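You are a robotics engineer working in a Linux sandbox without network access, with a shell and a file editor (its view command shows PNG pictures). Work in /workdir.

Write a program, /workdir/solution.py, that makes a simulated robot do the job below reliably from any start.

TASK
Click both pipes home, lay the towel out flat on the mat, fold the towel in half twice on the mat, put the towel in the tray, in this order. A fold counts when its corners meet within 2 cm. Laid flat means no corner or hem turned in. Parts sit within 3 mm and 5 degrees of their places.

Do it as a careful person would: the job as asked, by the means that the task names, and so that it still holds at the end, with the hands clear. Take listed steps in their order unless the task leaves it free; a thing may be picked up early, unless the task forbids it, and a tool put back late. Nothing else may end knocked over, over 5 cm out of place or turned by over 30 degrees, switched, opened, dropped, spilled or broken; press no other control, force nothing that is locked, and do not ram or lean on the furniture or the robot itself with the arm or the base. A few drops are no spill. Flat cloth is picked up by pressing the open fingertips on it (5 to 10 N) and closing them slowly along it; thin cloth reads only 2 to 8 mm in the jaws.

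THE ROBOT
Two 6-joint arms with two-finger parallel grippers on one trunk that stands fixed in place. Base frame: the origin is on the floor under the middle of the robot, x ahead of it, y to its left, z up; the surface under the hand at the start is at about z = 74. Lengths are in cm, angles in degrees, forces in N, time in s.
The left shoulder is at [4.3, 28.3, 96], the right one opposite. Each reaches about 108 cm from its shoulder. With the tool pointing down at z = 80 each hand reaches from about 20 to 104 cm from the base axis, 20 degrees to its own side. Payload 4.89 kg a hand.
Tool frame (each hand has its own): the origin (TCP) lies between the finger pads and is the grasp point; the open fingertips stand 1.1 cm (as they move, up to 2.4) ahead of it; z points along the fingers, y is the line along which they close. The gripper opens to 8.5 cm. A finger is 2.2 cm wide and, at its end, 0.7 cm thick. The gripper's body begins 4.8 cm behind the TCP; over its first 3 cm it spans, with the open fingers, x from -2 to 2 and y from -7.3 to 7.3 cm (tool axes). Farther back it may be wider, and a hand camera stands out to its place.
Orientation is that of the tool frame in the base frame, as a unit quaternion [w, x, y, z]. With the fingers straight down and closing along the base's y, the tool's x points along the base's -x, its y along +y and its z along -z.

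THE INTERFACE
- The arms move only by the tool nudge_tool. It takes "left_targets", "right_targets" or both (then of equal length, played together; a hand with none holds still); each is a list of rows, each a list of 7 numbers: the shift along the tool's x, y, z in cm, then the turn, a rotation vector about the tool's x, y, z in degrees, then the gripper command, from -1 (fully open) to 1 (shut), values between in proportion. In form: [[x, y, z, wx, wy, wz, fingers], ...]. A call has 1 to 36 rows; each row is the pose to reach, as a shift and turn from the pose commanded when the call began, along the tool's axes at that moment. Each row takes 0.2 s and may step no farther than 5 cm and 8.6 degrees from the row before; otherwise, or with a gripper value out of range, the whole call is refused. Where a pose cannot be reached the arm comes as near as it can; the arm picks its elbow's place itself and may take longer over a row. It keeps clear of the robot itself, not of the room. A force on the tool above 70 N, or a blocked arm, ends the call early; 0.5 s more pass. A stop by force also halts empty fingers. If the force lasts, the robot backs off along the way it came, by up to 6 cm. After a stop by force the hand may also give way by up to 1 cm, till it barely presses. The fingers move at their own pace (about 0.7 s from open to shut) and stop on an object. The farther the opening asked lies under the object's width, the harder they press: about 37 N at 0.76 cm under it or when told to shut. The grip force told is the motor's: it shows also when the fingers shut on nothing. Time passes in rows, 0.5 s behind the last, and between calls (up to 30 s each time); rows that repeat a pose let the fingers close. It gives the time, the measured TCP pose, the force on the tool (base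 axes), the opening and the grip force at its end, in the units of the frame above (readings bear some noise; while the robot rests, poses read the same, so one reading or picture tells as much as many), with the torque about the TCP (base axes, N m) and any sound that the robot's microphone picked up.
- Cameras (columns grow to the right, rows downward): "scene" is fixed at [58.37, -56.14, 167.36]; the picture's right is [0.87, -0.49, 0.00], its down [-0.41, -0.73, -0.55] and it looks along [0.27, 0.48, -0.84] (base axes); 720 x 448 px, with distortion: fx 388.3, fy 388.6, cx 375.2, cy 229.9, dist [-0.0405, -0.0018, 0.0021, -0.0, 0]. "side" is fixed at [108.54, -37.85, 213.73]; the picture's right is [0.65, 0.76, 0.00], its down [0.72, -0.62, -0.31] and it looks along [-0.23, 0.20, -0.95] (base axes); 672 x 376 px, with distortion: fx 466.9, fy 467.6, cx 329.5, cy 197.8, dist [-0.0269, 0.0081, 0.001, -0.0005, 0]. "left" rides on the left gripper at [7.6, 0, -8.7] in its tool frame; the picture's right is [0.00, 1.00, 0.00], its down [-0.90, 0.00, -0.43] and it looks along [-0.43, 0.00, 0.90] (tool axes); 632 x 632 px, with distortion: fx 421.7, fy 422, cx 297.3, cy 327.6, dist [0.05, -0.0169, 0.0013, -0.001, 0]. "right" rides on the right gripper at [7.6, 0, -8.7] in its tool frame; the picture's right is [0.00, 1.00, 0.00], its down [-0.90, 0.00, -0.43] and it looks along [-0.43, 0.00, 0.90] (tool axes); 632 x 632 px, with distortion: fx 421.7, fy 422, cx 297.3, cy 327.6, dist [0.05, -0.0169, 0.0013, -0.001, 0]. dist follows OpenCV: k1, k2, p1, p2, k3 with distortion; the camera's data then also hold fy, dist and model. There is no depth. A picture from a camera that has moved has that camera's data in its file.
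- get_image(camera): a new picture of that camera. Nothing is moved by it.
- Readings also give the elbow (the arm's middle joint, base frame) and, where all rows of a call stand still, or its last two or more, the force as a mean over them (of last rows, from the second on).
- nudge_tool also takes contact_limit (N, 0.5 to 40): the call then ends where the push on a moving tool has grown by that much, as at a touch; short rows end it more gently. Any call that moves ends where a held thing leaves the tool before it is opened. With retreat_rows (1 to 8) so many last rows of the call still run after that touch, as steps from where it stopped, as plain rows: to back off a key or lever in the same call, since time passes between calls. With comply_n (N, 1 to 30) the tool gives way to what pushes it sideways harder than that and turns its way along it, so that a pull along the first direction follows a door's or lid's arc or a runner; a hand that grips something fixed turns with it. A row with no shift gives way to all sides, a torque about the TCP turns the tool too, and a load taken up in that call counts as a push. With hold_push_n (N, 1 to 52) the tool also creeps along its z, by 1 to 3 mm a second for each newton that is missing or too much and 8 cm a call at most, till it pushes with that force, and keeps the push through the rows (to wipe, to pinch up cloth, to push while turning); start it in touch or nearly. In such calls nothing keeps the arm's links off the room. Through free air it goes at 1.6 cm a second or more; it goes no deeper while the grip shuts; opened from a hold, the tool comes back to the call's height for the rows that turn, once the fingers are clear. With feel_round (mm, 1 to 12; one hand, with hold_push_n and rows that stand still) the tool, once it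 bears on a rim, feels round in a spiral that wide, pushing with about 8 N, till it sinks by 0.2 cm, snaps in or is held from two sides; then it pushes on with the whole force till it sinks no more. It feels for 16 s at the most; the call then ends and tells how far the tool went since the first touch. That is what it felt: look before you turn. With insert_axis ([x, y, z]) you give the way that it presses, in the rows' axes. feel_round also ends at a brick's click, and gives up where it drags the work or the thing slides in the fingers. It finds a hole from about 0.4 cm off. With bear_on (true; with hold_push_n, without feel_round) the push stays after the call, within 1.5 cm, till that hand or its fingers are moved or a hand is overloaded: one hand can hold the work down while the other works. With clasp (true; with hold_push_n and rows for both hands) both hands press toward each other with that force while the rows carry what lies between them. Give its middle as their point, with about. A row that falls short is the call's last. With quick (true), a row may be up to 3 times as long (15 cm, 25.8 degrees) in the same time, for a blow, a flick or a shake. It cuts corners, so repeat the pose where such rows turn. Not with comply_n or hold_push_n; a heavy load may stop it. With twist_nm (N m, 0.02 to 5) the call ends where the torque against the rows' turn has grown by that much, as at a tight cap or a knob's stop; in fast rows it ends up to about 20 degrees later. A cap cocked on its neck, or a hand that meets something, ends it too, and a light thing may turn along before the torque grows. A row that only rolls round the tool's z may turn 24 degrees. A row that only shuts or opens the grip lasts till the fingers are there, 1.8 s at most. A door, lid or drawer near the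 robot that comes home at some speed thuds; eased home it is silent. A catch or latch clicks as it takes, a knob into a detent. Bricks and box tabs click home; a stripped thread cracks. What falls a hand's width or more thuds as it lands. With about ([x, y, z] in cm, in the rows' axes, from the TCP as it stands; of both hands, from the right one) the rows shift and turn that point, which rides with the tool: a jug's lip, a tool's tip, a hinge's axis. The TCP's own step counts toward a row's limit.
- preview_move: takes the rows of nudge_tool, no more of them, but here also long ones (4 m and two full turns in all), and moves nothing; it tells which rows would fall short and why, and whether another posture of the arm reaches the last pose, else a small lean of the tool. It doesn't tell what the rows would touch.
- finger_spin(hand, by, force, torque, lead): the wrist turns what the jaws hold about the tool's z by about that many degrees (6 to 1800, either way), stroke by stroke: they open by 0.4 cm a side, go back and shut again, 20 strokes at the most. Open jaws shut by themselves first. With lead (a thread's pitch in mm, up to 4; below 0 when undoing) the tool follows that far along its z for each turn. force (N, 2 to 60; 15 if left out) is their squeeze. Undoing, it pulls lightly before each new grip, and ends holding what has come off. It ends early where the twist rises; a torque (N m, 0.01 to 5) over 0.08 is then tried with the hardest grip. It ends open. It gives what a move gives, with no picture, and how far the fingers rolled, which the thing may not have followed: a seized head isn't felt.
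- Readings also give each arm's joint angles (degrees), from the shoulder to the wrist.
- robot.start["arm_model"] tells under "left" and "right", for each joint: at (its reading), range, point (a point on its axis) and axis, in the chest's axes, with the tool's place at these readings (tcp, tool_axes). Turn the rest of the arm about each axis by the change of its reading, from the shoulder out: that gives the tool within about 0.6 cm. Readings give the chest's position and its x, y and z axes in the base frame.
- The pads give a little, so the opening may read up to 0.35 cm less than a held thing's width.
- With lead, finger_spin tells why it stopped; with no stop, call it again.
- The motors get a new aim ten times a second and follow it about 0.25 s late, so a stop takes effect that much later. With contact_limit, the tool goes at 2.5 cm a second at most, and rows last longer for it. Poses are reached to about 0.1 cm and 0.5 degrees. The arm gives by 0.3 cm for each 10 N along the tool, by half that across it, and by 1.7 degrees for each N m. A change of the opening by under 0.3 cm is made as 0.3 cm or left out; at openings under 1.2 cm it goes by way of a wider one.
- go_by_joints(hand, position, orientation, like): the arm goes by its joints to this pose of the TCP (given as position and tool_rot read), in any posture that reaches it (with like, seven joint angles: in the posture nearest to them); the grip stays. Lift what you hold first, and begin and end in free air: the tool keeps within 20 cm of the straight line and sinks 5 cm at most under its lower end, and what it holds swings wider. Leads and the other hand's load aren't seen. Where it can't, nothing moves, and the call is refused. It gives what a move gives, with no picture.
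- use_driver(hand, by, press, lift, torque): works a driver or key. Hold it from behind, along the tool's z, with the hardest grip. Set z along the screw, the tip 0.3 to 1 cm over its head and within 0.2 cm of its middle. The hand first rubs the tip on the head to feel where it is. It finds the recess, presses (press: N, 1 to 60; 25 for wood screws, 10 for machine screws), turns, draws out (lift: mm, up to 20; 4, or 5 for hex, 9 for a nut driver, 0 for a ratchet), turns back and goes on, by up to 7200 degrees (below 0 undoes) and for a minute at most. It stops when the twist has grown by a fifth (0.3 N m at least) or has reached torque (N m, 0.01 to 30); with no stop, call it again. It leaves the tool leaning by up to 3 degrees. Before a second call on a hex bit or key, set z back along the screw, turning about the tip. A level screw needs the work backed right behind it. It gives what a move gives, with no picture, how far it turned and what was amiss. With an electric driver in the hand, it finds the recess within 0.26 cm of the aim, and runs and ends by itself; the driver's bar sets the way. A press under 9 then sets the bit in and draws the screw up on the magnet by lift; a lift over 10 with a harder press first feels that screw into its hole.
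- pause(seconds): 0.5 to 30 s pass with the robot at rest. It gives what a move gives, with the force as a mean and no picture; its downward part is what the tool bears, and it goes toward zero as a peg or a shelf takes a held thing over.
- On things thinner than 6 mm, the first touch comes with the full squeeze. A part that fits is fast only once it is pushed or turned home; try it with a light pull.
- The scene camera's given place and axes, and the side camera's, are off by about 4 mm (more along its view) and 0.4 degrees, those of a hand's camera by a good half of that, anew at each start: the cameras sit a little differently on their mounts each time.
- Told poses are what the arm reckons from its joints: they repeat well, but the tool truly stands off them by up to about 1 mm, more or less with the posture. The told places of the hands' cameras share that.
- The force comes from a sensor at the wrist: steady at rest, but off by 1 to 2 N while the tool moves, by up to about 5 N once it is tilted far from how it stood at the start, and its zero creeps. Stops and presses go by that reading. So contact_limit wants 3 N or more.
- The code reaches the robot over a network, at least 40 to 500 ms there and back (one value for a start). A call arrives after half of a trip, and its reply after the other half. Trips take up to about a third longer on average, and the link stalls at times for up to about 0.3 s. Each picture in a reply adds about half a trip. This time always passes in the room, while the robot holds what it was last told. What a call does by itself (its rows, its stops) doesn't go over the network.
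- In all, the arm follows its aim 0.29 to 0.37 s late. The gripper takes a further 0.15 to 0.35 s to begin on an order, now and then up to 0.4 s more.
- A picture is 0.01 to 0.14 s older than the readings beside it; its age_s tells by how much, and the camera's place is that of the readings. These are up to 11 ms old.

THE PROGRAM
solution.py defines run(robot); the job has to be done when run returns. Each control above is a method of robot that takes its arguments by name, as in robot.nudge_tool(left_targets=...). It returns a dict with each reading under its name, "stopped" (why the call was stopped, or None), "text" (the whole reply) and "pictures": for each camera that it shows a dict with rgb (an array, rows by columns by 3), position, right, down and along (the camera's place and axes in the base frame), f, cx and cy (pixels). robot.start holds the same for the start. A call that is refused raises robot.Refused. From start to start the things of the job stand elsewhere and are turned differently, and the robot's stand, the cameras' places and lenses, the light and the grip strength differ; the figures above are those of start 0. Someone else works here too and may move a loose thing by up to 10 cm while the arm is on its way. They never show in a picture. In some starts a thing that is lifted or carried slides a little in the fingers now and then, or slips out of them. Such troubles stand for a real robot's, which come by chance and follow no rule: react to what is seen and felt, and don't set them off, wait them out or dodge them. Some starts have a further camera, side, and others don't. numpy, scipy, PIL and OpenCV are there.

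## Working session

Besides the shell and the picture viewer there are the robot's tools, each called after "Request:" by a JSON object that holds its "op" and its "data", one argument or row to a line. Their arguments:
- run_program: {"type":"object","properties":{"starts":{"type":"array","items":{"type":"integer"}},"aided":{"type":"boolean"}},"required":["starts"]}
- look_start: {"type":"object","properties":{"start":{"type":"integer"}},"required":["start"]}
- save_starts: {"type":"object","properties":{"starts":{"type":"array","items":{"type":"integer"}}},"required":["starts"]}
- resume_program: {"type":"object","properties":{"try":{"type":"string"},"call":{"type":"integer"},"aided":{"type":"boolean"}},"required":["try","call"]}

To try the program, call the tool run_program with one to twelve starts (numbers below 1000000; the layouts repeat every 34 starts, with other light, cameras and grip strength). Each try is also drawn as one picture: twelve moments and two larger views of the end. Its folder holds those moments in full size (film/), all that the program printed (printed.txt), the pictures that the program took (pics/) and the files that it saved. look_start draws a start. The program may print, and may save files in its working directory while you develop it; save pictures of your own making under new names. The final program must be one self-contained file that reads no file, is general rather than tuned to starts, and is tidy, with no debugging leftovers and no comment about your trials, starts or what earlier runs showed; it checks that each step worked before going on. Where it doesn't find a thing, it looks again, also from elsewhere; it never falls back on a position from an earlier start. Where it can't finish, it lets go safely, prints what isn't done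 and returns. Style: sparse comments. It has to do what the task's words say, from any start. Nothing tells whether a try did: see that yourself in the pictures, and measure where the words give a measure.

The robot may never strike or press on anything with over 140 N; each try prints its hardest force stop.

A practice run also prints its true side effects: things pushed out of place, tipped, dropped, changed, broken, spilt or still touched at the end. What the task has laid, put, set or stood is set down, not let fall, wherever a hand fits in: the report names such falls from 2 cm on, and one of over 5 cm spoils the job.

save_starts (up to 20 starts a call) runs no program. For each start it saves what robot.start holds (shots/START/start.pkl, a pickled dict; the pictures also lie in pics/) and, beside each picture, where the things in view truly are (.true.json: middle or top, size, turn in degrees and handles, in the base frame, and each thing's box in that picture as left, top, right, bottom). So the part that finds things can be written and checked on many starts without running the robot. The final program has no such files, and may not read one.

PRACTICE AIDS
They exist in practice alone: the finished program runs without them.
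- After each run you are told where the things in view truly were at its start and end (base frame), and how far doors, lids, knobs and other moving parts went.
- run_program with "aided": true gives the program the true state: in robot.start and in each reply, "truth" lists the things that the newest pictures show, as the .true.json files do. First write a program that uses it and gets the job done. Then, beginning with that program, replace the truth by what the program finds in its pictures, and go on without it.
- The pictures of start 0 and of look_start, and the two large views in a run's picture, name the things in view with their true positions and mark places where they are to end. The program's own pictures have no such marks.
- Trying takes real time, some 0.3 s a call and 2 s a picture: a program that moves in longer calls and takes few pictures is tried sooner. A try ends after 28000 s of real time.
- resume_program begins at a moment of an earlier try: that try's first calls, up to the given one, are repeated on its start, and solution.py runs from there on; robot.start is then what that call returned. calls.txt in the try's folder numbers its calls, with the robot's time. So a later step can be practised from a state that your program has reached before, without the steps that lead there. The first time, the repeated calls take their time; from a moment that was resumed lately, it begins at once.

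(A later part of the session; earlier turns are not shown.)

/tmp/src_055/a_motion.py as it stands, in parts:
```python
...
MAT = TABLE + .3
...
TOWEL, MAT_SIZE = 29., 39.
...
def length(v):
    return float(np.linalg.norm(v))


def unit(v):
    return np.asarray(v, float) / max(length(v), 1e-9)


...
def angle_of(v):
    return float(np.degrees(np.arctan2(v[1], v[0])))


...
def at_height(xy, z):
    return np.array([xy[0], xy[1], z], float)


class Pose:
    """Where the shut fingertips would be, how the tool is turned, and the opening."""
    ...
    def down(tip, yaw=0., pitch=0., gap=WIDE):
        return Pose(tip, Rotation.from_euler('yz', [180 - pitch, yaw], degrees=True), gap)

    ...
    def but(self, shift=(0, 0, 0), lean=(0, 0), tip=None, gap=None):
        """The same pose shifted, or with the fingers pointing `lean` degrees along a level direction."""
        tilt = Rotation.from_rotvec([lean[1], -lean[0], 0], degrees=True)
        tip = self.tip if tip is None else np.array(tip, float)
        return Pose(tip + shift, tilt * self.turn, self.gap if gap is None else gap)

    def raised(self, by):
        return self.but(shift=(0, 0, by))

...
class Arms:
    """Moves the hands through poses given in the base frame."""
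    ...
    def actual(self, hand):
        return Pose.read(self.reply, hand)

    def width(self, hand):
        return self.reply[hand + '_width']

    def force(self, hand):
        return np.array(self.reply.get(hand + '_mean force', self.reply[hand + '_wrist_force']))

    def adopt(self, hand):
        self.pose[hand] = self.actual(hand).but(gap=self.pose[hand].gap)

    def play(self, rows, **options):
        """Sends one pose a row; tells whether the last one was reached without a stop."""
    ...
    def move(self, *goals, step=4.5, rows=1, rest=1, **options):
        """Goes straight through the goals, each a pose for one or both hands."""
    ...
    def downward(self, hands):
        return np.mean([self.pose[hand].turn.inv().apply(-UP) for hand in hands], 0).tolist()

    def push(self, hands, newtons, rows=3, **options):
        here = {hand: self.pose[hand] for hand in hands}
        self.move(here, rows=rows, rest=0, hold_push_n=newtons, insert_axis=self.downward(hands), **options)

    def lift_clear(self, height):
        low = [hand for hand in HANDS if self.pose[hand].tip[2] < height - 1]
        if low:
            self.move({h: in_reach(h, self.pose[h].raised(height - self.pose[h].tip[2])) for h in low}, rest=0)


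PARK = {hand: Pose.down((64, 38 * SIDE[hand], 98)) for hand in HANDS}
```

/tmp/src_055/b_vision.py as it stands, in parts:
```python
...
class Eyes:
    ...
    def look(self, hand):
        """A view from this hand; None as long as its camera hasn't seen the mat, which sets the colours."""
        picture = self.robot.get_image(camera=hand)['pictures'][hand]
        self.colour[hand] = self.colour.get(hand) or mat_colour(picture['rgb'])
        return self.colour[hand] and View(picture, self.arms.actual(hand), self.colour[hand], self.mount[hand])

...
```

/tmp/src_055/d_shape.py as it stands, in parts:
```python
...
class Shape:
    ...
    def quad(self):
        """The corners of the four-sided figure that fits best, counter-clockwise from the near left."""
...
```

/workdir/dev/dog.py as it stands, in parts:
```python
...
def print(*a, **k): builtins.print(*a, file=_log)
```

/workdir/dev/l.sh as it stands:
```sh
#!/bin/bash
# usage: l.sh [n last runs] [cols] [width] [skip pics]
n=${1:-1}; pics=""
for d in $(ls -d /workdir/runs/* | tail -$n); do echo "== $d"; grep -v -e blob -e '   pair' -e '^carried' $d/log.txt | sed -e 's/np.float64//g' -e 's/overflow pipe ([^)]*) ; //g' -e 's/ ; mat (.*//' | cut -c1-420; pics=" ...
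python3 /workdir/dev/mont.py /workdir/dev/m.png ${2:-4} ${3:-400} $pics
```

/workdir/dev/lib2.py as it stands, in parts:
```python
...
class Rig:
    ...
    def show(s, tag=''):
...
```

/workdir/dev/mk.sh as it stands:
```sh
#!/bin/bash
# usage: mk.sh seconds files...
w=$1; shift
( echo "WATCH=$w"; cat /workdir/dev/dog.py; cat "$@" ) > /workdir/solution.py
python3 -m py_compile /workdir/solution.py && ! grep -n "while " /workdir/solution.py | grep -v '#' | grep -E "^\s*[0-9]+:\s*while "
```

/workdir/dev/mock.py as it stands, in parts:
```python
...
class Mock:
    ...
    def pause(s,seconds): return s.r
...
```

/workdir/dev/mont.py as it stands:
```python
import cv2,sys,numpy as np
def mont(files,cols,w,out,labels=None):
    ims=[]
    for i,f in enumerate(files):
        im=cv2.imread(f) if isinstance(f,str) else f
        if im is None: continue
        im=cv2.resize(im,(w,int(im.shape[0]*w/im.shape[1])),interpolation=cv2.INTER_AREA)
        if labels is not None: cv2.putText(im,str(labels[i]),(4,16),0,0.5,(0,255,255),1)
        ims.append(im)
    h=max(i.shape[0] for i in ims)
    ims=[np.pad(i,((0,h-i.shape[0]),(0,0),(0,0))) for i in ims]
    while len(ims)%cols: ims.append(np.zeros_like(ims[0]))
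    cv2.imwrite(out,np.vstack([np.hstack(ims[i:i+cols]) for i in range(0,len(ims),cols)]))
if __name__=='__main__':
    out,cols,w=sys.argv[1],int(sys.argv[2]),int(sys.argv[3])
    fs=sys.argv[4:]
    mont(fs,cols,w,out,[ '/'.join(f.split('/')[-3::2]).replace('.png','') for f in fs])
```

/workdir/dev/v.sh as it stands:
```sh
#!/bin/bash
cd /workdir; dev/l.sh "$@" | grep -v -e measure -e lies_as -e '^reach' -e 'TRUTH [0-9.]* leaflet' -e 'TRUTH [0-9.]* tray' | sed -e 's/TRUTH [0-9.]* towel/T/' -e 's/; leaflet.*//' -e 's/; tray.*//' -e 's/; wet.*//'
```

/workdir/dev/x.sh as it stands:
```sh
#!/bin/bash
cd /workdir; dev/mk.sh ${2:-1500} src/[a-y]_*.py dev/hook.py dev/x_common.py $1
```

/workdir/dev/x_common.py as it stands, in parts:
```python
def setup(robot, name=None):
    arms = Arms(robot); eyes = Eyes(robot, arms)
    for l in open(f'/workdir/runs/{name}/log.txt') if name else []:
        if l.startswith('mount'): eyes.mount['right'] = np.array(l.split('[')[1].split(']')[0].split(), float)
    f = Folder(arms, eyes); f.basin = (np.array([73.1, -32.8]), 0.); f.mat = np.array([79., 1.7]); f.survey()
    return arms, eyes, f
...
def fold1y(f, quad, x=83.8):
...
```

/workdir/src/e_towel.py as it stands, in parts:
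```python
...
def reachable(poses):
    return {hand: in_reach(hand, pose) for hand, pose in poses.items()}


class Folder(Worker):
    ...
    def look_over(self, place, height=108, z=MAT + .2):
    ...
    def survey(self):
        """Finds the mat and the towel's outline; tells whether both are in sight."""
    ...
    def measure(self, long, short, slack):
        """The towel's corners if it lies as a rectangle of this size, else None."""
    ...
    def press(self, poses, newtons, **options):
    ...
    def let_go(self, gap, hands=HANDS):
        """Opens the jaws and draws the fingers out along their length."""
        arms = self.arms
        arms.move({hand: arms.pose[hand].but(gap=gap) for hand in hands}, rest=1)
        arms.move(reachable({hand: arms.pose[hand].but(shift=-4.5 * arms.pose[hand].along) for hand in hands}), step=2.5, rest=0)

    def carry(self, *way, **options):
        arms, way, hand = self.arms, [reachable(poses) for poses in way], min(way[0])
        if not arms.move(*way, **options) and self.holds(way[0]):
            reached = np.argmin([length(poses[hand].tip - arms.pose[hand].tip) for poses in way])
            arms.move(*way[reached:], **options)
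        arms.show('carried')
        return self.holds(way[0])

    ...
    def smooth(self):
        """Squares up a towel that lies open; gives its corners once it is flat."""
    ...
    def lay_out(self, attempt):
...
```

View /workdir/dev/m.png

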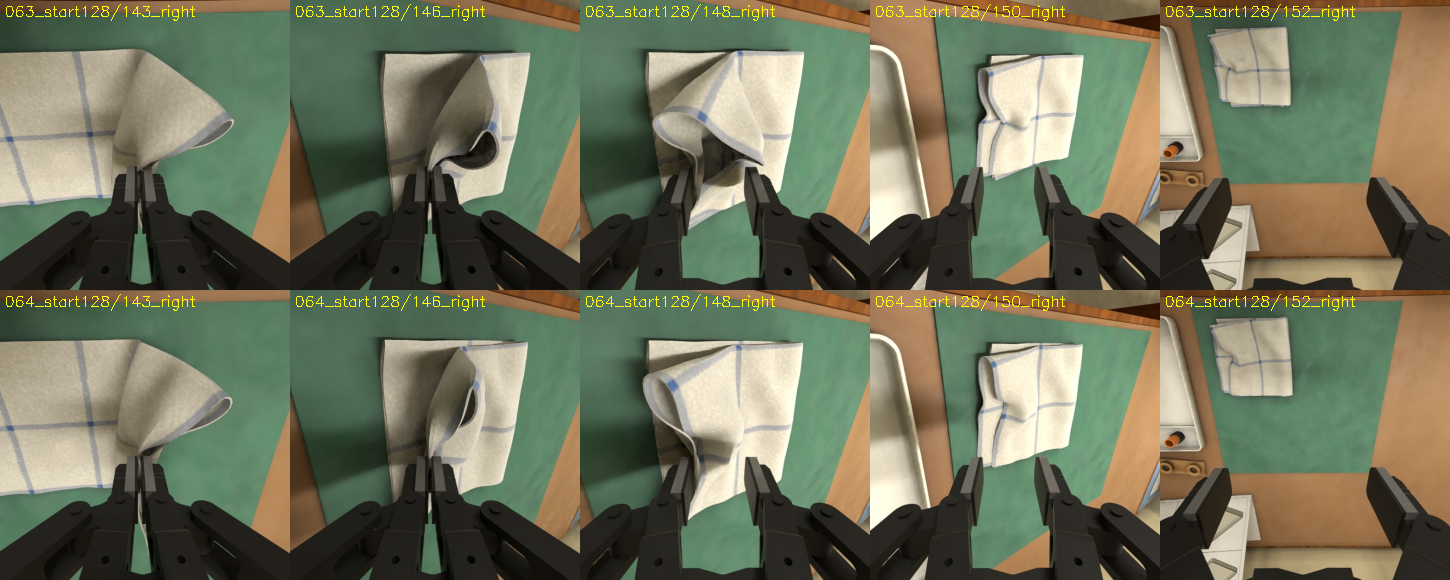

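```bash
cd /workdir && cat >> dev/x_common.py <<'E'

def flip(f, h, hem, way, yaw, d, course, newtons, lift=(2.5, 3.5)):
    """course: (gap, lean) rows; the inner fingertip stays put"""
    arms = f.arms; gap, lean0 = course[0]
    P = Pose.down(at_height(hem + (d - gap / 2) * way, MAT + .1), yaw, 0, gap).but(lean=lean0 * way)
    arms.move(reachable({h: P.raised(9)}), rest=0)
    f.press({h: P}, newtons)
    p = arms.pose[h]
    inner = lambda g, l: max(g, .5) / 2 * at_height(np.cos(np.radians(l)) * way, np.sin(np.radians(l)))
    rows = [p.but(gap=g, lean=(l - lean0) * way, shift=inner(gap, lean0) - inner(g, l)) for g, l in course[1:]]
    arms.play({h: rows}, hold_push_n=newtons, insert_axis=arms.downward([h]))
    arms.move({h: arms.pose[h].but(shift=at_height(lift[0] * way, lift[1]), gap=0)}, step=.9)
    arms.adopt(h); arms.show('lifted')

def ramp(*keys):
    rows = [keys[0]]
    for (g0, l0), (g1, l1) in zip(keys, keys[1:]):
        n = int(max(np.ceil(abs(g1 - g0) / .36), np.ceil(abs(l1 - l0) / 5), 1))
        rows += [(g0 + (g1 - g0) * (i + 1) / n, l0 + (l1 - l0) * (i + 1) / n) for i in range(n)]
    return rows + [(0, keys[-1][1])] * 3

def trial(f, d, course, newtons, inset=7):
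    arms = f.arms; h = 'right'
    f.survey(); q = f.shape.quad()
    src = q[3] + inset * unit(q[0] - q[3]); dst = q[2] + inset * unit(q[1] - q[2]); way = unit(dst - src); yaw = angle_of(q[3] - q[0])
    at = lambda s, rise, lean, gap=0: {h: Pose.down(at_height(src + s * way, MAT + rise), yaw, 0, gap).but(lean=lean * way)}
    flip(f, h, src, way, yaw, d, course, newtons)
    f.carry(at(11, 7.5, -10), step=1.8); f.eyes.look(h); print('src', src.round(1))
    f.carry(at(5, 4.5, 10), at(1.5, 1.5, 25), step=1.8); f.let_go(3.5, [h])
E
cat > dev/x1.py <<'E'
def run(robot):
    arms, eyes, f = setup(robot, '055_start128')
    V = [(2.3, ramp((3, 6), (1.95, 6), (1.95, 6), (1.6, -12), (1.3, -28)), 8),
         (4.6, ramp((5.3, 4), (3.6, 4), (3.6, 4), (3.0, -20), (2.2, -32), (1.3, -32)), 10),
         (3.2, ramp((3.9, 5), (2.5, 5), (2.5, 5), (2.1, -15), (1.3, -30)), 9)]
    for i in range(6):
        print('variant', i % 3); trial(f, *V[i % 3])
E
dev/x.sh dev/x1.py
```

```text
(no output)
```

Request:
{"op": "resume_program", "data": {
  "try": "059_start128",
  "call": 103,
  "aided": true
}}

```text
start 128: the program ran to its end; ended at 328 s after 85 calls; force stops 0; side effects: none; picture: runs/065_start128/film.png
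truly, at the start (base frame, cm): overflow pipe middle [96.4, -25.8, 76.6], turned 173.0 degrees; overflow pipe middle [95.6, -32.8, 76.6], turned 173.0 degrees; towel middle [77.6, 34.7, 75.7], its own corners [[74.4, 43.0, 74.1], [81.9, 38.4, 74.1], [79.9, 20.9, 74.5], [66.4, 36.4, 74.2]], 32% lying open; mat top [79.0, 1.7, 74.3], turned -90.0 degrees; wet tray top [73.2, -32.8, 74.4], turned -90.0 degrees; tray middle [76.0, -32.8, 75.4], turned -90.0 degrees
truly, at the end (base frame, cm): overflow pipe middle [87.0, -27.7, 76.4], turned 173.0 degrees; overflow pipe middle [87.0, -37.7, 76.4], turned 173.0 degrees; towel middle [70.0, 6.4, 74.6], its own corners [[77.7, 20.9, 75.4], [76.2, -8.2, 74.9], [75.9, -8.7, 74.6], [77.5, 20.4, 74.8]], 50% lying open; mat top [79.0, 1.7, 74.3], turned -90.0 degrees; wet tray top [73.1, -32.7, 74.4], turned -90.0 degrees
```

```bash
cd /workdir; dev/v.sh 1 6 250 1 | sed -e 's/\["right joints.*//' -e "s/, 'top'.*//"
```

```text
== /workdir/runs/065_start128
      T ([[77.1, 16.3, 75.3], [77.0, -12.8, 74.9], [76.7, -13.1, 74.6], [76.6, 16.2, 74.7]]
variant 0
   PUSHROWS 15 dt 4.2 {'right': ([0.14, 0.21, -0.13], 1.06, [-1.13, 0.83, 10.4])} 
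lifted t 202.2 | r [69.92, 11.96, 77.29] F[-0.2, 0.1, 0.4] w0.2  
      T ([[74.8, 1.8, 80.0], [76.9, -12.6, 74.9], [76.7, -12.9, 74.6], [76.5, 16.0, 74.9]]
src [69.9 16.4]
variant 1
      T ([[77.0, 16.4, 75.4], [76.9, -12.6, 74.9], [76.7, -12.9, 74.6], [76.7, 16.1, 74.7]]
   PUSHROWS 20 dt 5.3 {'right': ([0.1, 0.48, -0.11], 1.68, [-1.09, 4.07, 18.59])} 
lifted t 227.1 | r [69.9, 10.05, 76.8] F[-0.9, 0.2, 0.3] w0.2  
      T ([[75.2, 2.3, 83.5], [76.9, -12.1, 74.9], [76.6, -12.3, 74.6], [73.9, 8.8, 81.8]]
src [69.9 16.5]
variant 2
      T ([[76.6, 17.4, 75.1], [76.9, -11.7, 74.9], [76.7, -12.0, 74.6], [76.3, 17.1, 74.4]]
   PUSHROWS 15 dt 4.5 {'right': ([0.15, 0.04, 0.26], 0.26, [-0.81, 2.99, 17.47])} 
lifted t 250.7 | r [69.89, 12.16, 77.45] F[-0.1, 0.1, -1.0] w0.23  
      T ([[75.3, 3.0, 83.6], [76.9, -11.6, 74.9], [76.6, -11.9, 74.6], [76.4, 4.9, 81.3]]
src [69.8 17.6]
variant 0
      T ([[76.8, 18.6, 75.5], [76.7, -10.6, 74.9], [76.5, -11.0, 74.6], [77.0, 17.9, 74.7]]
   PUSHROWS 15 dt 3.7 {'right': ([0.08, 0.22, 0.02], 0.49, [-1.16, 2.07, 13.29])} 
lifted t 273.6 | r [70.02, 14.52, 77.53] F[-0.9, 0.8, -0.3] w0.17  
      T ([[75.5, 4.8, 81.6], [76.7, -10.2, 74.9], [76.5, -10.6, 74.6], [77.0, 18.2, 74.9]]
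src [70.1 18.9]
variant 1
      T ([[76.8, 18.7, 75.5], [76.7, -10.2, 74.9], [76.5, -10.6, 74.6], [77.2, 18.3, 74.8]]
   PUSHROWS 20 dt 4.7 {'right': ([0.16, 0.4, -0.05], 1.55, [-0.77, 4.65, 18.1])} 
lifted t 297.8 | r [70.09, 12.54, 76.89] F[-0.3, 0.9, 0.0] w0.2  
      T ([[74.9, 3.5, 82.0], [76.2, -9.7, 74.9], [75.9, -10.1, 74.6], [76.3, 18.6, 75.1]]
src [70.2 19.1]
variant 2
      T ([[77.4, 19.7, 75.5], [76.2, -9.4, 74.9], [75.9, -9.8, 74.6], [77.3, 19.2, 74.9]]
   PUSHROWS 15 dt 3.8 {'right': ([0.14, 0.11, 0.23], 0.26, [-0.29, 4.13, 17.25])} 
lifted t 320.6 | r [70.44, 14.91, 77.41] F[-1.1, 0.4, -0.4] w0.23  
      T ([[76.1, 6.1, 83.7], [76.1, -9.0, 74.9], [75.8, -9.4, 74.6], [76.3, 8.2, 82.5]]
src [70.6 20.3]
   NOT ARRIVED 327.8 None {'right': [0.4, -0.4, -2.0]}
   TEXT clock: 327.8 | left_position: [63.99, 37.97, 100.41] | left_tool_rot: [0.004, 0.0, 1.0, 0.001] | left_wrist_force: [0.8, 0.0, -0.6] | left_ft_torque: [0.01, 0.12, -0.01] | left_width: 8.51 | left_grasp_force: 0.0 | left_joint angles: [-9.4, 12.7, 0.0, 96.6, 109.8, 90.0, -9.3] | left_elbow: [15.31, 42.79, 137.51] | right_position: [69.75, 20.07, 80.39] | right_tool_rot: [0.091, 0.037, 0.988, -0.123] | right_wr
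```

View /workdir/dev/m.png

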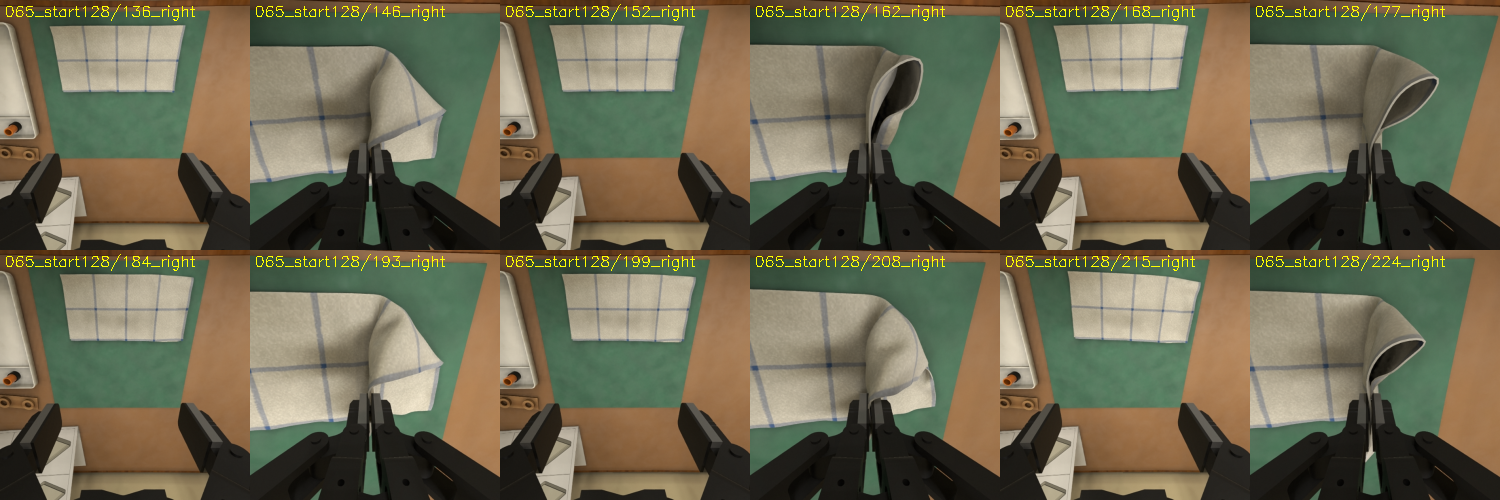

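```bash
cd /workdir && cat >> dev/x_common.py <<'E'

def truth(f, h='right'):
    f.eyes.look(h)
    return next((np.array(t['own_corners']) for t in f.eyes.last.get('truth', []) if t['name'] == 'towel'), None)

def stopflip(f, h, hem, way, yaw, d, stop, newtons, rise):
    arms = f.arms; gap = d + .7
    P = Pose.down(at_height(hem + (d - gap / 2) * way, MAT + .1), yaw, 0, gap).but(lean=4 * way)
    arms.move(reachable({h: P.raised(9)}), rest=0); f.press({h: P}, newtons); p = arms.pose[h]
    rows = [p.but(gap=g, lean=2 * (gap - g) / (gap - stop) * way, shift=at_height((gap - g) / 2 * way, 0)) for g in np.linspace(gap, stop, int((gap - stop) / .35) + 1)[1:]]
    arms.play({h: rows}, hold_push_n=newtons, insert_axis=arms.downward([h]))
    arms.move({h: arms.pose[h].raised(rise)}, rest=1)
    arms.move({h: arms.pose[h].but(gap=0)}, rest=0)
    arms.move({h: arms.pose[h].but(shift=at_height(2.5 * way, 3.5), gap=0)}, step=.9); arms.adopt(h)

def cycle(f, name, grab, inset=7, release=False):
    arms = f.arms; h = 'right'
    f.survey(); q = f.measure(TOWEL, TOWEL / 2, 1.3)
    if q is None or q[3][1] > 20: print('# strip spoiled'); return False
    src = q[3] + inset * unit(q[0] - q[3]); dst = q[2] + inset * unit(q[1] - q[2]); way = unit(dst - src); yaw = angle_of(q[3] - q[0])
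    L = length(dst - src)
    at = lambda s, rise, lean, gap=0: {h: Pose.down(at_height(src + s * way, MAT + rise), yaw, 0, gap).but(lean=lean * way)}
    grab(f, h, src, way, yaw)
    f.carry(at(11, 7.5, -10), step=1.8); C = truth(f)
    both = min(C[0, 2], C[3, 2]) > 78.5 and length(C[0] - C[3]) < 4.5
    if not both: print('#', name, 'MISS', C[0], C[3])
    else:
        f.carry(at(17.5, 9.3, -18), at(23, 7, -28), at(L - 3, 4.2, -35), at(L - 2.2, 3, -35), step=1.8); C = truth(f)
        if release:
            up = at_height(-way * .82, .57)
            arms.move({h: arms.pose[h].but(gap=3.5, shift=1.45 * up)}, rows=4, rest=2)
            arms.move(*[{h: arms.pose[h].but(shift=at_height(a * way, r))} for a, r in ((4, 1.5), (7, 6))], step=1.2, rest=0)
            f.survey(); C = truth(f); print('#', name, 'REL', (C[[2, 0, 3]] - C[1]).round(1).tolist()); return True
        print('#', name, 'OK', (C[[2, 0, 3]] - C[1]).round(1).tolist(), 'w', arms.width(h))
        f.carry(at(23, 7, -28), at(17.5, 9.3, -18), at(11, 7.5, -5), step=2.5, rest=0)
    f.carry(at(6, 4.5, 10), at(2.6, 1.5, 25), step=1.8); f.let_go(4, [h])
    return True

def to_strip(robot):
    arms = Arms(robot); eyes = Eyes(robot, arms); f = Folder(arms, eyes); f.basin = (np.array([73.1, -32.8]), 0.)
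    arms.lift_clear(100); arms.move(PARK); f.survey(); f.look_over(f.mat); f.survey()
    f.lay_out(0); f.survey(); q = f.smooth()
    q = q + 0
    fold1y(f, q)
    return f
E
cat > dev/x1.py <<'E'
def run(robot):
    F = lambda d, n, *k: (lambda *a: flip(*a, d, ramp(*k), n))
    V = dict(A=F(3.2, 9, (3.9, 5), (2.5, 5), (2.5, 5), (2.1, -15), (1.3, -30)),
             B=F(3.2, 9, (3.9, 5), (1.3, 9)),
             C=F(3.7, 10, (4.4, 5), (2.0, 6), (2.0, 6), (1.3, -15)),
             D=lambda *a: stopflip(*a, 4.6, 2.3, 12, .6),
             E=F(2.3, 9, (3, 6), (1.3, 11)),
             F=F(2.8, 9, (3.5, 6), (1.3, 10)))
    names = list(V); rng = np.random.default_rng(int(abs(robot.start['left_position'][0]) * 100 + robot.start['pictures']['left']['f'] * 10)); rng.shuffle(names)
    f = to_strip(robot)
    for i, n in enumerate(names + names[:1]):
        if not cycle(f, n, V[n], release=i == len(names)): break
E
dev/x.sh dev/x1.py 2400
```

```text
(no output)
```

Request:
{"op": "run_program", "data": {
  "starts": [128,129,130,131,132,133,135,136],
  "aided": true
}}

```text
start 128: the program ran to its end; ended at 239 s after 128 calls; force stops 0; side effects: none; picture: runs/066_start128/film.png
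truly, at the start (base frame, cm): overflow pipe middle [96.4, -25.8, 76.6], turned 173.0 degrees; overflow pipe middle [95.6, -32.8, 76.6], turned 173.0 degrees; towel middle [77.6, 34.7, 75.7], its own corners [[74.4, 43.0, 74.1], [81.9, 38.4, 74.1], [79.9, 20.9, 74.5], [66.4, 36.4, 74.2]], 32% lying open; mat top [79.0, 1.7, 74.3], turned -90.0 degrees; wet tray top [73.2, -32.8, 74.4], turned -90.0 degrees; tray middle [76.0, -32.8, 75.4], turned -90.0 degrees
truly, at the end (base frame, cm): overflow pipe middle [96.4, -25.8, 76.6], turned 173.0 degrees; overflow pipe middle [95.6, -32.8, 76.6], turned 173.0 degrees; towel middle [70.0, 0.2, 75.0], its own corners [[76.4, 13.7, 74.6], [76.9, -12.6, 74.9], [76.8, -13.1, 74.4], [77.7, 6.1, 74.6]], 44% lying open; mat top [79.0, 1.7, 74.3], turned -90.0 degrees; wet tray top [73.2, -32.8, 74.4], turned -90.0 degrees

start 129: the program ran to its end; ended at 202 s after 114 calls; force stops 0; side effects: none; picture: runs/066_start129/film.png
truly, at the start (base frame, cm): overflow pipe middle [95.1, -23.8, 76.6], turned -180.0 degrees; overflow pipe middle [95.2, -30.8, 76.6], turned -180.0 degrees; towel middle [77.6, 34.7, 75.7], its own corners [[74.4, 43.0, 74.1], [81.9, 38.4, 74.1], [79.9, 20.9, 74.5], [66.4, 36.3, 74.2]], 32% lying open; mat top [79.0, 1.7, 74.3], turned -90.0 degrees; wet tray top [73.1, -32.8, 74.4], turned -90.0 degrees; tray middle [76.0, -32.8, 75.4], turned -90.0 degrees; pipe holder middle [95.2, -27.3, 74.8], turned -90.0 degrees
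truly, at the end (base frame, cm): overflow pipe middle [95.1, -23.8, 76.6], turned -180.0 degrees; overflow pipe middle [95.2, -30.8, 76.6], turned -180.0 degrees; towel middle [70.2, 0.7, 74.8], its own corners [[77.1, -1.1, 74.8], [76.6, -11.8, 75.4], [76.4, -12.4, 74.6], [74.8, 16.3, 74.4]], 43% lying open; mat top [79.0, 1.7, 74.3], turned -90.0 degrees; wet tray top [73.1, -32.8, 74.4], turned -90.0 degrees

start 130: the program crashed; ended at 90 s after 46 calls; force stops 0; side effects: none; picture: runs/066_start130/film.png
truly, at the start (base frame, cm): overflow pipe middle [94.9, -30.5, 76.6], turned -177.0 degrees; overflow pipe middle [95.3, -37.5, 76.6], turned -177.0 degrees; towel middle [77.6, 34.7, 75.7], its own corners [[74.4, 43.0, 74.1], [81.9, 38.4, 74.1], [79.9, 20.9, 74.5], [66.4, 36.4, 74.2]], 32% lying open; mat top [79.0, 1.7, 74.3], turned -90.0 degrees; wet tray top [73.2, -32.8, 74.4], turned -90.0 degrees; tray middle [76.0, -32.8, 75.4], turned -90.0 degrees
truly, at the end (base frame, cm): overflow pipe middle [94.9, -30.5, 76.6], turned -177.0 degrees; overflow pipe middle [95.3, -37.5, 76.6], turned -177.0 degrees; towel middle [79.3, 1.9, 74.6], its own corners [[91.0, 17.5, 74.7], [94.2, -10.9, 74.8], [65.1, -13.0, 74.4], [65.4, 15.6, 74.4]], 92% lying open; mat top [79.0, 1.7, 74.3], turned -90.0 degrees; wet tray top [73.2, -32.8, 74.4], turned -90.0 degrees
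Traceback (most recent call last):
  File "solution.py", line 1422, in run
    f = to_strip(robot)
  File "solution.py", line 1410, in to_strip
    q = q + 0
        ~~^~~
TypeError: unsupported operand type(s) for +: 'NoneType' and 'int'

start 131: the program ran to its end; ended at 162 s after 86 calls; force stops 0; side effects: none; picture: runs/066_start131/film.png
truly, at the start (base frame, cm): overflow pipe middle [94.7, -25.7, 76.6], turned -178.0 degrees; overflow pipe middle [94.9, -32.7, 76.6], turned -178.0 degrees; towel middle [77.6, 34.7, 75.7], its own corners [[74.4, 43.0, 74.1], [81.9, 38.4, 74.1], [79.9, 20.9, 74.5], [66.4, 36.3, 74.2]], 32% lying open; mat top [79.0, 1.7, 74.3], turned -90.0 degrees; wet tray top [73.1, -32.8, 74.4], turned -90.0 degrees; tray middle [76.0, -32.8, 75.4], turned -90.0 degrees; pipe holder middle [94.8, -29.2, 74.8], turned -88.0 degrees
truly, at the end (base frame, cm): overflow pipe middle [94.7, -25.7, 76.6], turned -178.0 degrees; overflow pipe middle [94.9, -32.7, 76.6], turned -178.0 degrees; towel middle [69.8, 1.0, 74.7], its own corners [[76.4, 16.2, 74.7], [76.7, -12.9, 74.9], [76.4, -13.3, 74.8], [76.2, 15.5, 74.5]], 48% lying open; mat top [79.0, 1.7, 74.3], turned -90.0 degrees; wet tray top [73.1, -32.8, 74.4], turned -90.0 degrees

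start 132: the program crashed; ended at 95 s after 46 calls; force stops 0; side effects: none; picture: runs/066_start132/film.png
truly, at the start (base frame, cm): overflow pipe middle [97.6, -29.1, 76.6], turned 172.0 degrees; overflow pipe middle [96.7, -36.0, 76.6], turned 172.0 degrees; towel middle [77.6, 34.7, 75.7], its own corners [[74.4, 43.0, 74.1], [81.9, 38.4, 74.1], [79.9, 20.9, 74.5], [66.4, 36.3, 74.2]], 32% lying open; mat top [79.0, 1.7, 74.3], turned -90.0 degrees; wet tray top [73.1, -32.8, 74.4], turned -90.0 degrees
truly, at the end (base frame, cm): overflow pipe middle [97.6, -29.1, 76.6], turned 172.0 degrees; overflow pipe middle [96.7, -36.0, 76.6], turned 172.0 degrees; towel middle [79.0, 1.5, 74.8], its own corners [[86.9, 15.8, 74.7], [89.6, -10.2, 74.4], [65.0, -12.4, 74.5], [65.7, 16.3, 74.4]], 80% lying open; mat top [79.0, 1.7, 74.3], turned -90.0 degrees; wet tray top [73.1, -32.8, 74.4], turned -90.0 degrees
Traceback (most recent call last):
  File "solution.py", line 1422, in run
    f = to_strip(robot)
  File "solution.py", line 1410, in to_strip
    q = q + 0
        ~~^~~
TypeError: unsupported operand type(s) for +: 'NoneType' and 'int'

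start 133: the program ran to its end; ended at 297 s after 170 calls; force stops 0; side effects: none; picture: runs/066_start133/film.png
truly, at the start (base frame, cm): overflow pipe middle [95.2, -25.6, 76.6], turned 171.0 degrees; overflow pipe middle [94.2, -32.6, 76.6], turned 171.0 degrees; towel middle [77.6, 34.7, 75.7], its own corners [[74.4, 43.0, 74.1], [81.9, 38.4, 74.1], [79.9, 20.9, 74.5], [66.4, 36.4, 74.2]], 32% lying open; mat top [79.0, 1.7, 74.3], turned -90.0 degrees; wet tray top [73.2, -32.8, 74.4], turned -90.0 degrees; tray middle [76.0, -32.8, 75.4], turned -90.0 degrees
truly, at the end (base frame, cm): overflow pipe middle [95.2, -25.6, 76.6], turned 171.0 degrees; overflow pipe middle [94.2, -32.6, 76.6], turned 171.0 degrees; towel middle [70.8, 1.5, 74.6], its own corners [[77.7, 15.8, 75.2], [76.7, -13.0, 75.1], [76.5, -13.2, 75.1], [78.3, 15.6, 75.1]], 49% lying open; mat top [79.0, 1.7, 74.3], turned -90.0 degrees; wet tray top [73.2, -32.8, 74.4], turned -90.0 degrees

start 135: the program ran to its end; ended at 238 s after 137 calls; force stops 0; side effects: none; picture: runs/066_start135/film.png
truly, at the start (base frame, cm): overflow pipe middle [94.6, -24.5, 76.6], turned -178.0 degrees; overflow pipe middle [94.8, -31.5, 76.6], turned -178.0 degrees; towel middle [77.6, 34.7, 75.7], its own corners [[74.4, 43.0, 74.1], [81.9, 38.4, 74.1], [79.9, 20.9, 74.5], [66.4, 36.3, 74.2]], 32% lying open; mat top [79.0, 1.7, 74.3], turned -90.0 degrees; wet tray top [73.1, -32.8, 74.4], turned -90.0 degrees
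truly, at the end (base frame, cm): overflow pipe middle [94.6, -24.5, 76.6], turned -178.0 degrees; overflow pipe middle [94.8, -31.5, 76.6], turned -178.0 degrees; towel middle [69.7, 0.8, 74.7], its own corners [[75.6, 14.9, 75.0], [77.0, -12.6, 74.9], [76.6, -13.0, 74.7], [77.4, 13.2, 75.0]], 47% lying open; mat top [79.0, 1.7, 74.3], turned -90.0 degrees; wet tray top [73.1, -32.8, 74.4], turned -90.0 degrees

start 136: the program ran to its end; ended at 255 s after 137 calls; force stops 0; side effects: none; picture: runs/066_start136/film.png
truly, at the start (base frame, cm): overflow pipe middle [94.2, -23.0, 76.6], turned 177.0 degrees; overflow pipe middle [93.8, -30.0, 76.6], turned 177.0 degrees; towel middle [77.6, 34.7, 75.7], its own corners [[74.4, 43.0, 74.1], [81.9, 38.4, 74.1], [79.9, 20.9, 74.5], [66.4, 36.3, 74.2]], 32% lying open; mat top [79.0, 1.7, 74.3], turned -90.0 degrees; wet tray top [73.1, -32.8, 74.4], turned -90.0 degrees; tray middle [76.0, -32.8, 75.4], turned -90.0 degrees; pipe holder middle [94.0, -26.5, 74.8], turned -93.0 degrees
truly, at the end (base frame, cm): overflow pipe middle [94.2, -23.0, 76.6], turned 177.0 degrees; overflow pipe middle [93.8, -30.0, 76.6], turned 177.0 degrees; towel middle [70.0, 1.5, 74.7], its own corners [[75.5, 16.4, 74.6], [76.9, -12.5, 75.1], [76.6, -12.9, 74.7], [74.6, 15.7, 75.2]], 48% lying open; mat top [79.0, 1.7, 74.3], turned -90.0 degrees; wet tray top [73.1, -32.8, 74.4], turned -90.0 degrees
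```

```bash
cd /workdir; grep -h "^# [A-F] \|spoiled" runs/066_start*/log.txt | sort -s -k2,2; grep -h PUSHROWS runs/066_start*/log.txt | grep -v "'left'" | sed -e 's/"right joints[^"]*"//' | grep -v '\[\]$' | head
```

```text
# A OK [[-0.3, -0.4, -0.1], [-0.7, -0.6, 3.9], [-1.9, 2.4, 4.4]] w 0.27
# A MISS [76.1  0.8 83.5] [75.   8.5 80.5]
# A MISS [75.9  7.4 83.6] [76.4 16.  75.2]
# B OK [[-0.1, -0.4, -0.4], [-1.1, -0.3, 0.8], [2.1, 5.9, -0.4]] w 0.17
# B MISS [74.5  0.9 81.7] [73.4 10.2 80.6]
# B MISS [75.7  1.9 84. ] [73.9  8.6 79.9]
# B MISS [74.5  0.9 80.7] [76.6 15.6 75.1]
# C MISS [75.4  1.3 81.3] [76.1 15.7 74.7]
# C MISS [77.   2.8 84.5] [75.1  7.9 81.2]
# C OK [[-0.4, -0.3, -0.2], [-1.4, -1.2, 1.9], [-1.0, 0.8, 0.3]] w 0.28
# C OK [[-0.3, -0.4, -0.4], [-0.5, -1.1, 3.9], [-1.2, -0.4, 2.6]] w 0.31
# D MISS [76.7  6.9 82.3] [76.6 15.7 75. ]
# D MISS [76.7  2.2 83.7] [74.1  9.1 80.4]
# D OK [[-0.4, -0.3, -0.2], [-1.9, -2.3, 2.5], [-1.2, -0.3, 1.5]] w 0.24
# E MISS [76.3  2.7 81.9] [76.5 16.2 74.6]
# E MISS [75.4  4.9 78.3] [76.  16.1 74.9]
# E MISS [77.3  3.8 83.5] [73.9  9.3 80.2]
# E MISS [75.8  5.1 80.7] [76.8 13.  75.2]
# E MISS [74.6  1.1 81.3] [76.6 15.7 75.1]
# F MISS [75.6  2.1 82.2] [76.4 16.  74.7]
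# F MISS [77.5 -1.4 74.8] [74.8  7.9 83.3]
# F OK [[-0.2, -0.3, 0.0], [-1.1, -1.5, 2.6], [-0.7, -0.6, 2.3]] w 0.2
# F OK [[-0.5, -0.3, -0.2], [-1.0, -0.5, 3.3], [-0.4, 1.2, 1.9]] w 0.24
# strip spoiled
# strip spoiled
# strip spoiled
# strip spoiled
# strip spoiled
   PUSHROWS 8 dt 2.5 {'right': ([0.12, 0.35, 0.47], 2.29, [-0.3, -0.3, -0.1])} [, 'stopped in row 8 (right hand): the held thing left the tool; the commanded pose is now the measured one']
   PUSHROWS 16 dt 2.4 {'right': ([0.09, 0.97, -0.0], 1.88, [-0.3, 0.2, 0.9])} [, 'stopped in row 9 (right hand): the held thing left the tool; the commanded pose is now the measured one']
```

```bash
cd /workdir && cat > dev/x1.py <<'E'
def run(robot):
    arms, eyes, f = setup(robot, '055_start128')
    q = f.measure(TOWEL, TOWEL / 2, 1.6); h = 'right'
    src = q[3] + 4 * unit(q[0] - q[3]); way = unit(q[2] - q[3]); yaw = angle_of(q[3] - q[0])
    def probe(tag, c, lean, gap=3, forces=(5, 10, 20)):
        P = Pose.down(at_height(c, MAT + .1), yaw, 0, gap).but(lean=lean * way)
        arms.move({h: P.raised(3)}, rest=3); t0 = np.array(arms.reply['right_ft_torque']); f0 = arms.force(h)
        arms.move({h: P.raised(-1)}, step=.5, rest=0, contact_limit=4)
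        for n in forces:
            arms.push([h], n, rows=5, bear_on=True); arms.reply = robot.pause(seconds=.5)
            F = arms.force(h) - f0; T = np.array(arms.reply['right_ft_torque']) - t0
            print(tag, 'lean', lean, 'n', n, 'z', round(arms.actual(h).tip[2], 3), 'F', F.round(1), 'arm', round(100 * T[0] / F[2], 2))
        arms.move({h: P.raised(3)}, rest=0)
    probe('mat', src - 3 * way, 0); probe('cloth', src + 5 * way, 0)
    for lean in (0, 2, 4, 6, 9): probe('half', src + .8 * way, lean, forces=(10, 20))
    for lean in (2, 4, 9): probe('mat', src - 3 * way, lean, forces=(10,))
E
dev/x.sh dev/x1.py; for s in 130 132; do grep -E "corner |pinched|span|measure|NOT|taut" runs/066_start$s/log.txt | cut -c1-170; done; python3 dev/mont.py dev/m2.png 4 330 $(ls runs/066_start130/pics/*.png | tail -4) $(ls runs/066_start132/pics/*.png | tail -4)
```

```text
 corner right [79.8 20.7] (array([80.2, 20.7]), 86, {'left': np.float64(12.5), 'right': np.float64(9.5)})
pinched t 36.9 | r [78.32, 22.67, 76.03] F[1.3, 0.5, -0.5] w0.2  
 corner left [66.2 36.3] (array([66.2, 36.1]), 25, {'left': np.float64(3.8000000000000003), 'right': np.float64(10.700000000000001)})
taut t 50.8 | l [67.85, 35.64, 74.15] F[0.3, -1.3, 6.2] w0.0 | r [77.63, 12.6, 78.07] F[0.6, 2.0, -0.3] w0.2  stopped in row 14 (right hand): the force on the tool change
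 corner left [66.2 36.1] (array([66.3, 36. ]), 27, {'left': np.float64(14.100000000000001), 'right': np.float64(11.9)})
pinched t 64.8 | l [68.62, 34.8, 76.03] F[0.9, -1.5, -0.9] w0.16 | r [76.86, 14.45, 76.55] F[0.1, 1.7, -0.3] w0.2  
span 22.1
measure [[64.6, 16.1], [65.5, -13.9], [94.5, -11.4], [93.1, 14.9]] sides [29.9 29.2 26.4 28.5] diag 40.6 39.9 strays [1.3 2.4] area 806
 corner right [80.2 20.6] (array([80. , 21.2]), 84, {'left': np.float64(12.200000000000001), 'right': np.float64(9.3)})
pinched t 38.9 | r [78.19, 23.24, 75.7] F[0.0, 0.6, 0.2] w0.15  
 corner left [66.7 35.9] (array([66.8, 36.1]), 25, {'left': np.float64(3.7), 'right': np.float64(10.3)})
taut t 52.8 | l [68.49, 35.72, 74.15] F[-0.5, -3.2, 7.0] w0.0 | r [78.09, 12.3, 77.98] F[-0.9, 2.3, 0.5] w0.15  stopped in row 14 (right hand): the force on the tool chan
 corner left [66.8 36.1] (array([67.5, 35.6]), 25, {'left': np.float64(13.600000000000001), 'right': np.float64(11.3)})
pinched t 67.9 | l [69.86, 34.42, 75.94] F[-0.2, -1.1, 0.5] w0.19 | r [77.34, 14.17, 76.53] F[-0.4, 1.5, 0.9] w0.15  
span 22.3
measure [[65.1, 15.8], [65.7, -13.1], [90.8, -11.9], [92.3, 12.3]] sides [29.  25.2 24.2 27.4] diag 37.8 36.8 strays [1.7 2.5] area 689
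```

Request:
{"op": "resume_program", "data": {
  "try": "059_start128",
  "call": 103,
  "aided": true
}}

```text
start 128: the program ran to its end; ended at 290 s after 70 calls; force stops 0; side effects: none; picture: runs/067_start128/film.png
truly, at the start (base frame, cm): overflow pipe middle [96.4, -25.8, 76.6], turned 173.0 degrees; overflow pipe middle [95.6, -32.8, 76.6], turned 173.0 degrees; towel middle [77.6, 34.7, 75.7], its own corners [[74.4, 43.0, 74.1], [81.9, 38.4, 74.1], [79.9, 20.9, 74.5], [66.4, 36.4, 74.2]], 32% lying open; mat top [79.0, 1.7, 74.3], turned -90.0 degrees; wet tray top [73.2, -32.8, 74.4], turned -90.0 degrees; tray middle [76.0, -32.8, 75.4], turned -90.0 degrees
truly, at the end (base frame, cm): overflow pipe middle [87.0, -27.7, 76.4], turned 173.0 degrees; overflow pipe middle [87.0, -37.7, 76.4], turned 173.0 degrees; towel middle [69.8, 1.6, 74.5], its own corners [[77.1, 16.4, 75.2], [77.0, -12.8, 74.9], [76.7, -13.1, 74.6], [76.6, 16.2, 74.7]], 50% lying open; mat top [79.0, 1.7, 74.3], turned -90.0 degrees; wet tray top [73.1, -32.7, 74.4], turned -90.0 degrees
```

```bash
cd /workdir; grep -E "^(mat|cloth|half)" runs/067*/log.txt
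```

```text
mat lean 0 n 5 z 74.3 F [-1.4 -0.5  4.5] arm -1.12
mat lean 0 n 10 z 74.3 F [-0.7  0.9  9.2] arm -0.98
mat lean 0 n 20 z 74.29 F [-2.8 -0.4 19.4] arm -1.08
cloth lean 0 n 5 z 74.51 F [-0.2 -0.2  3.9] arm 2.56
cloth lean 0 n 10 z 74.49 F [-1.9 -1.2  9.7] arm 0.31
cloth lean 0 n 20 z 74.47 F [-2.2 -1.5 20. ] arm -0.05
half lean 0 n 10 z 74.45 F [-0.8 -0.9  9.1] arm -1.87
half lean 0 n 20 z 74.4 F [-2.1 -3.5 19.3] arm -2.23
half lean 2 n 10 z 74.421 F [-2.1 -1.2  8.8] arm -0.8
half lean 2 n 20 z 74.352 F [-4.7 -3.  19.5] arm -1.28
half lean 4 n 10 z 74.385 F [-2.9 -0.1 10.3] arm -0.39
half lean 4 n 20 z 74.355 F [-6.1  0.3 20.9] arm -0.33
half lean 6 n 10 z 74.451 F [0.3 1.  9.3] arm 2.26
half lean 6 n 20 z 74.35 F [-2.1  3.8 19.1] arm 1.67
half lean 9 n 10 z 74.558 F [-2.   2.4  8.6] arm 1.75
half lean 9 n 20 z 74.344 F [-2.5  7.1 17.2] arm 2.5
mat lean 2 n 10 z 74.311 F [-3.2 -0.1  8.6] arm 2.2
mat lean 4 n 10 z 74.345 F [-3.5  1.9  9.2] arm 1.64
mat lean 9 n 10 z 74.421 F [-1.   0.7  7.3] arm 1.78
```

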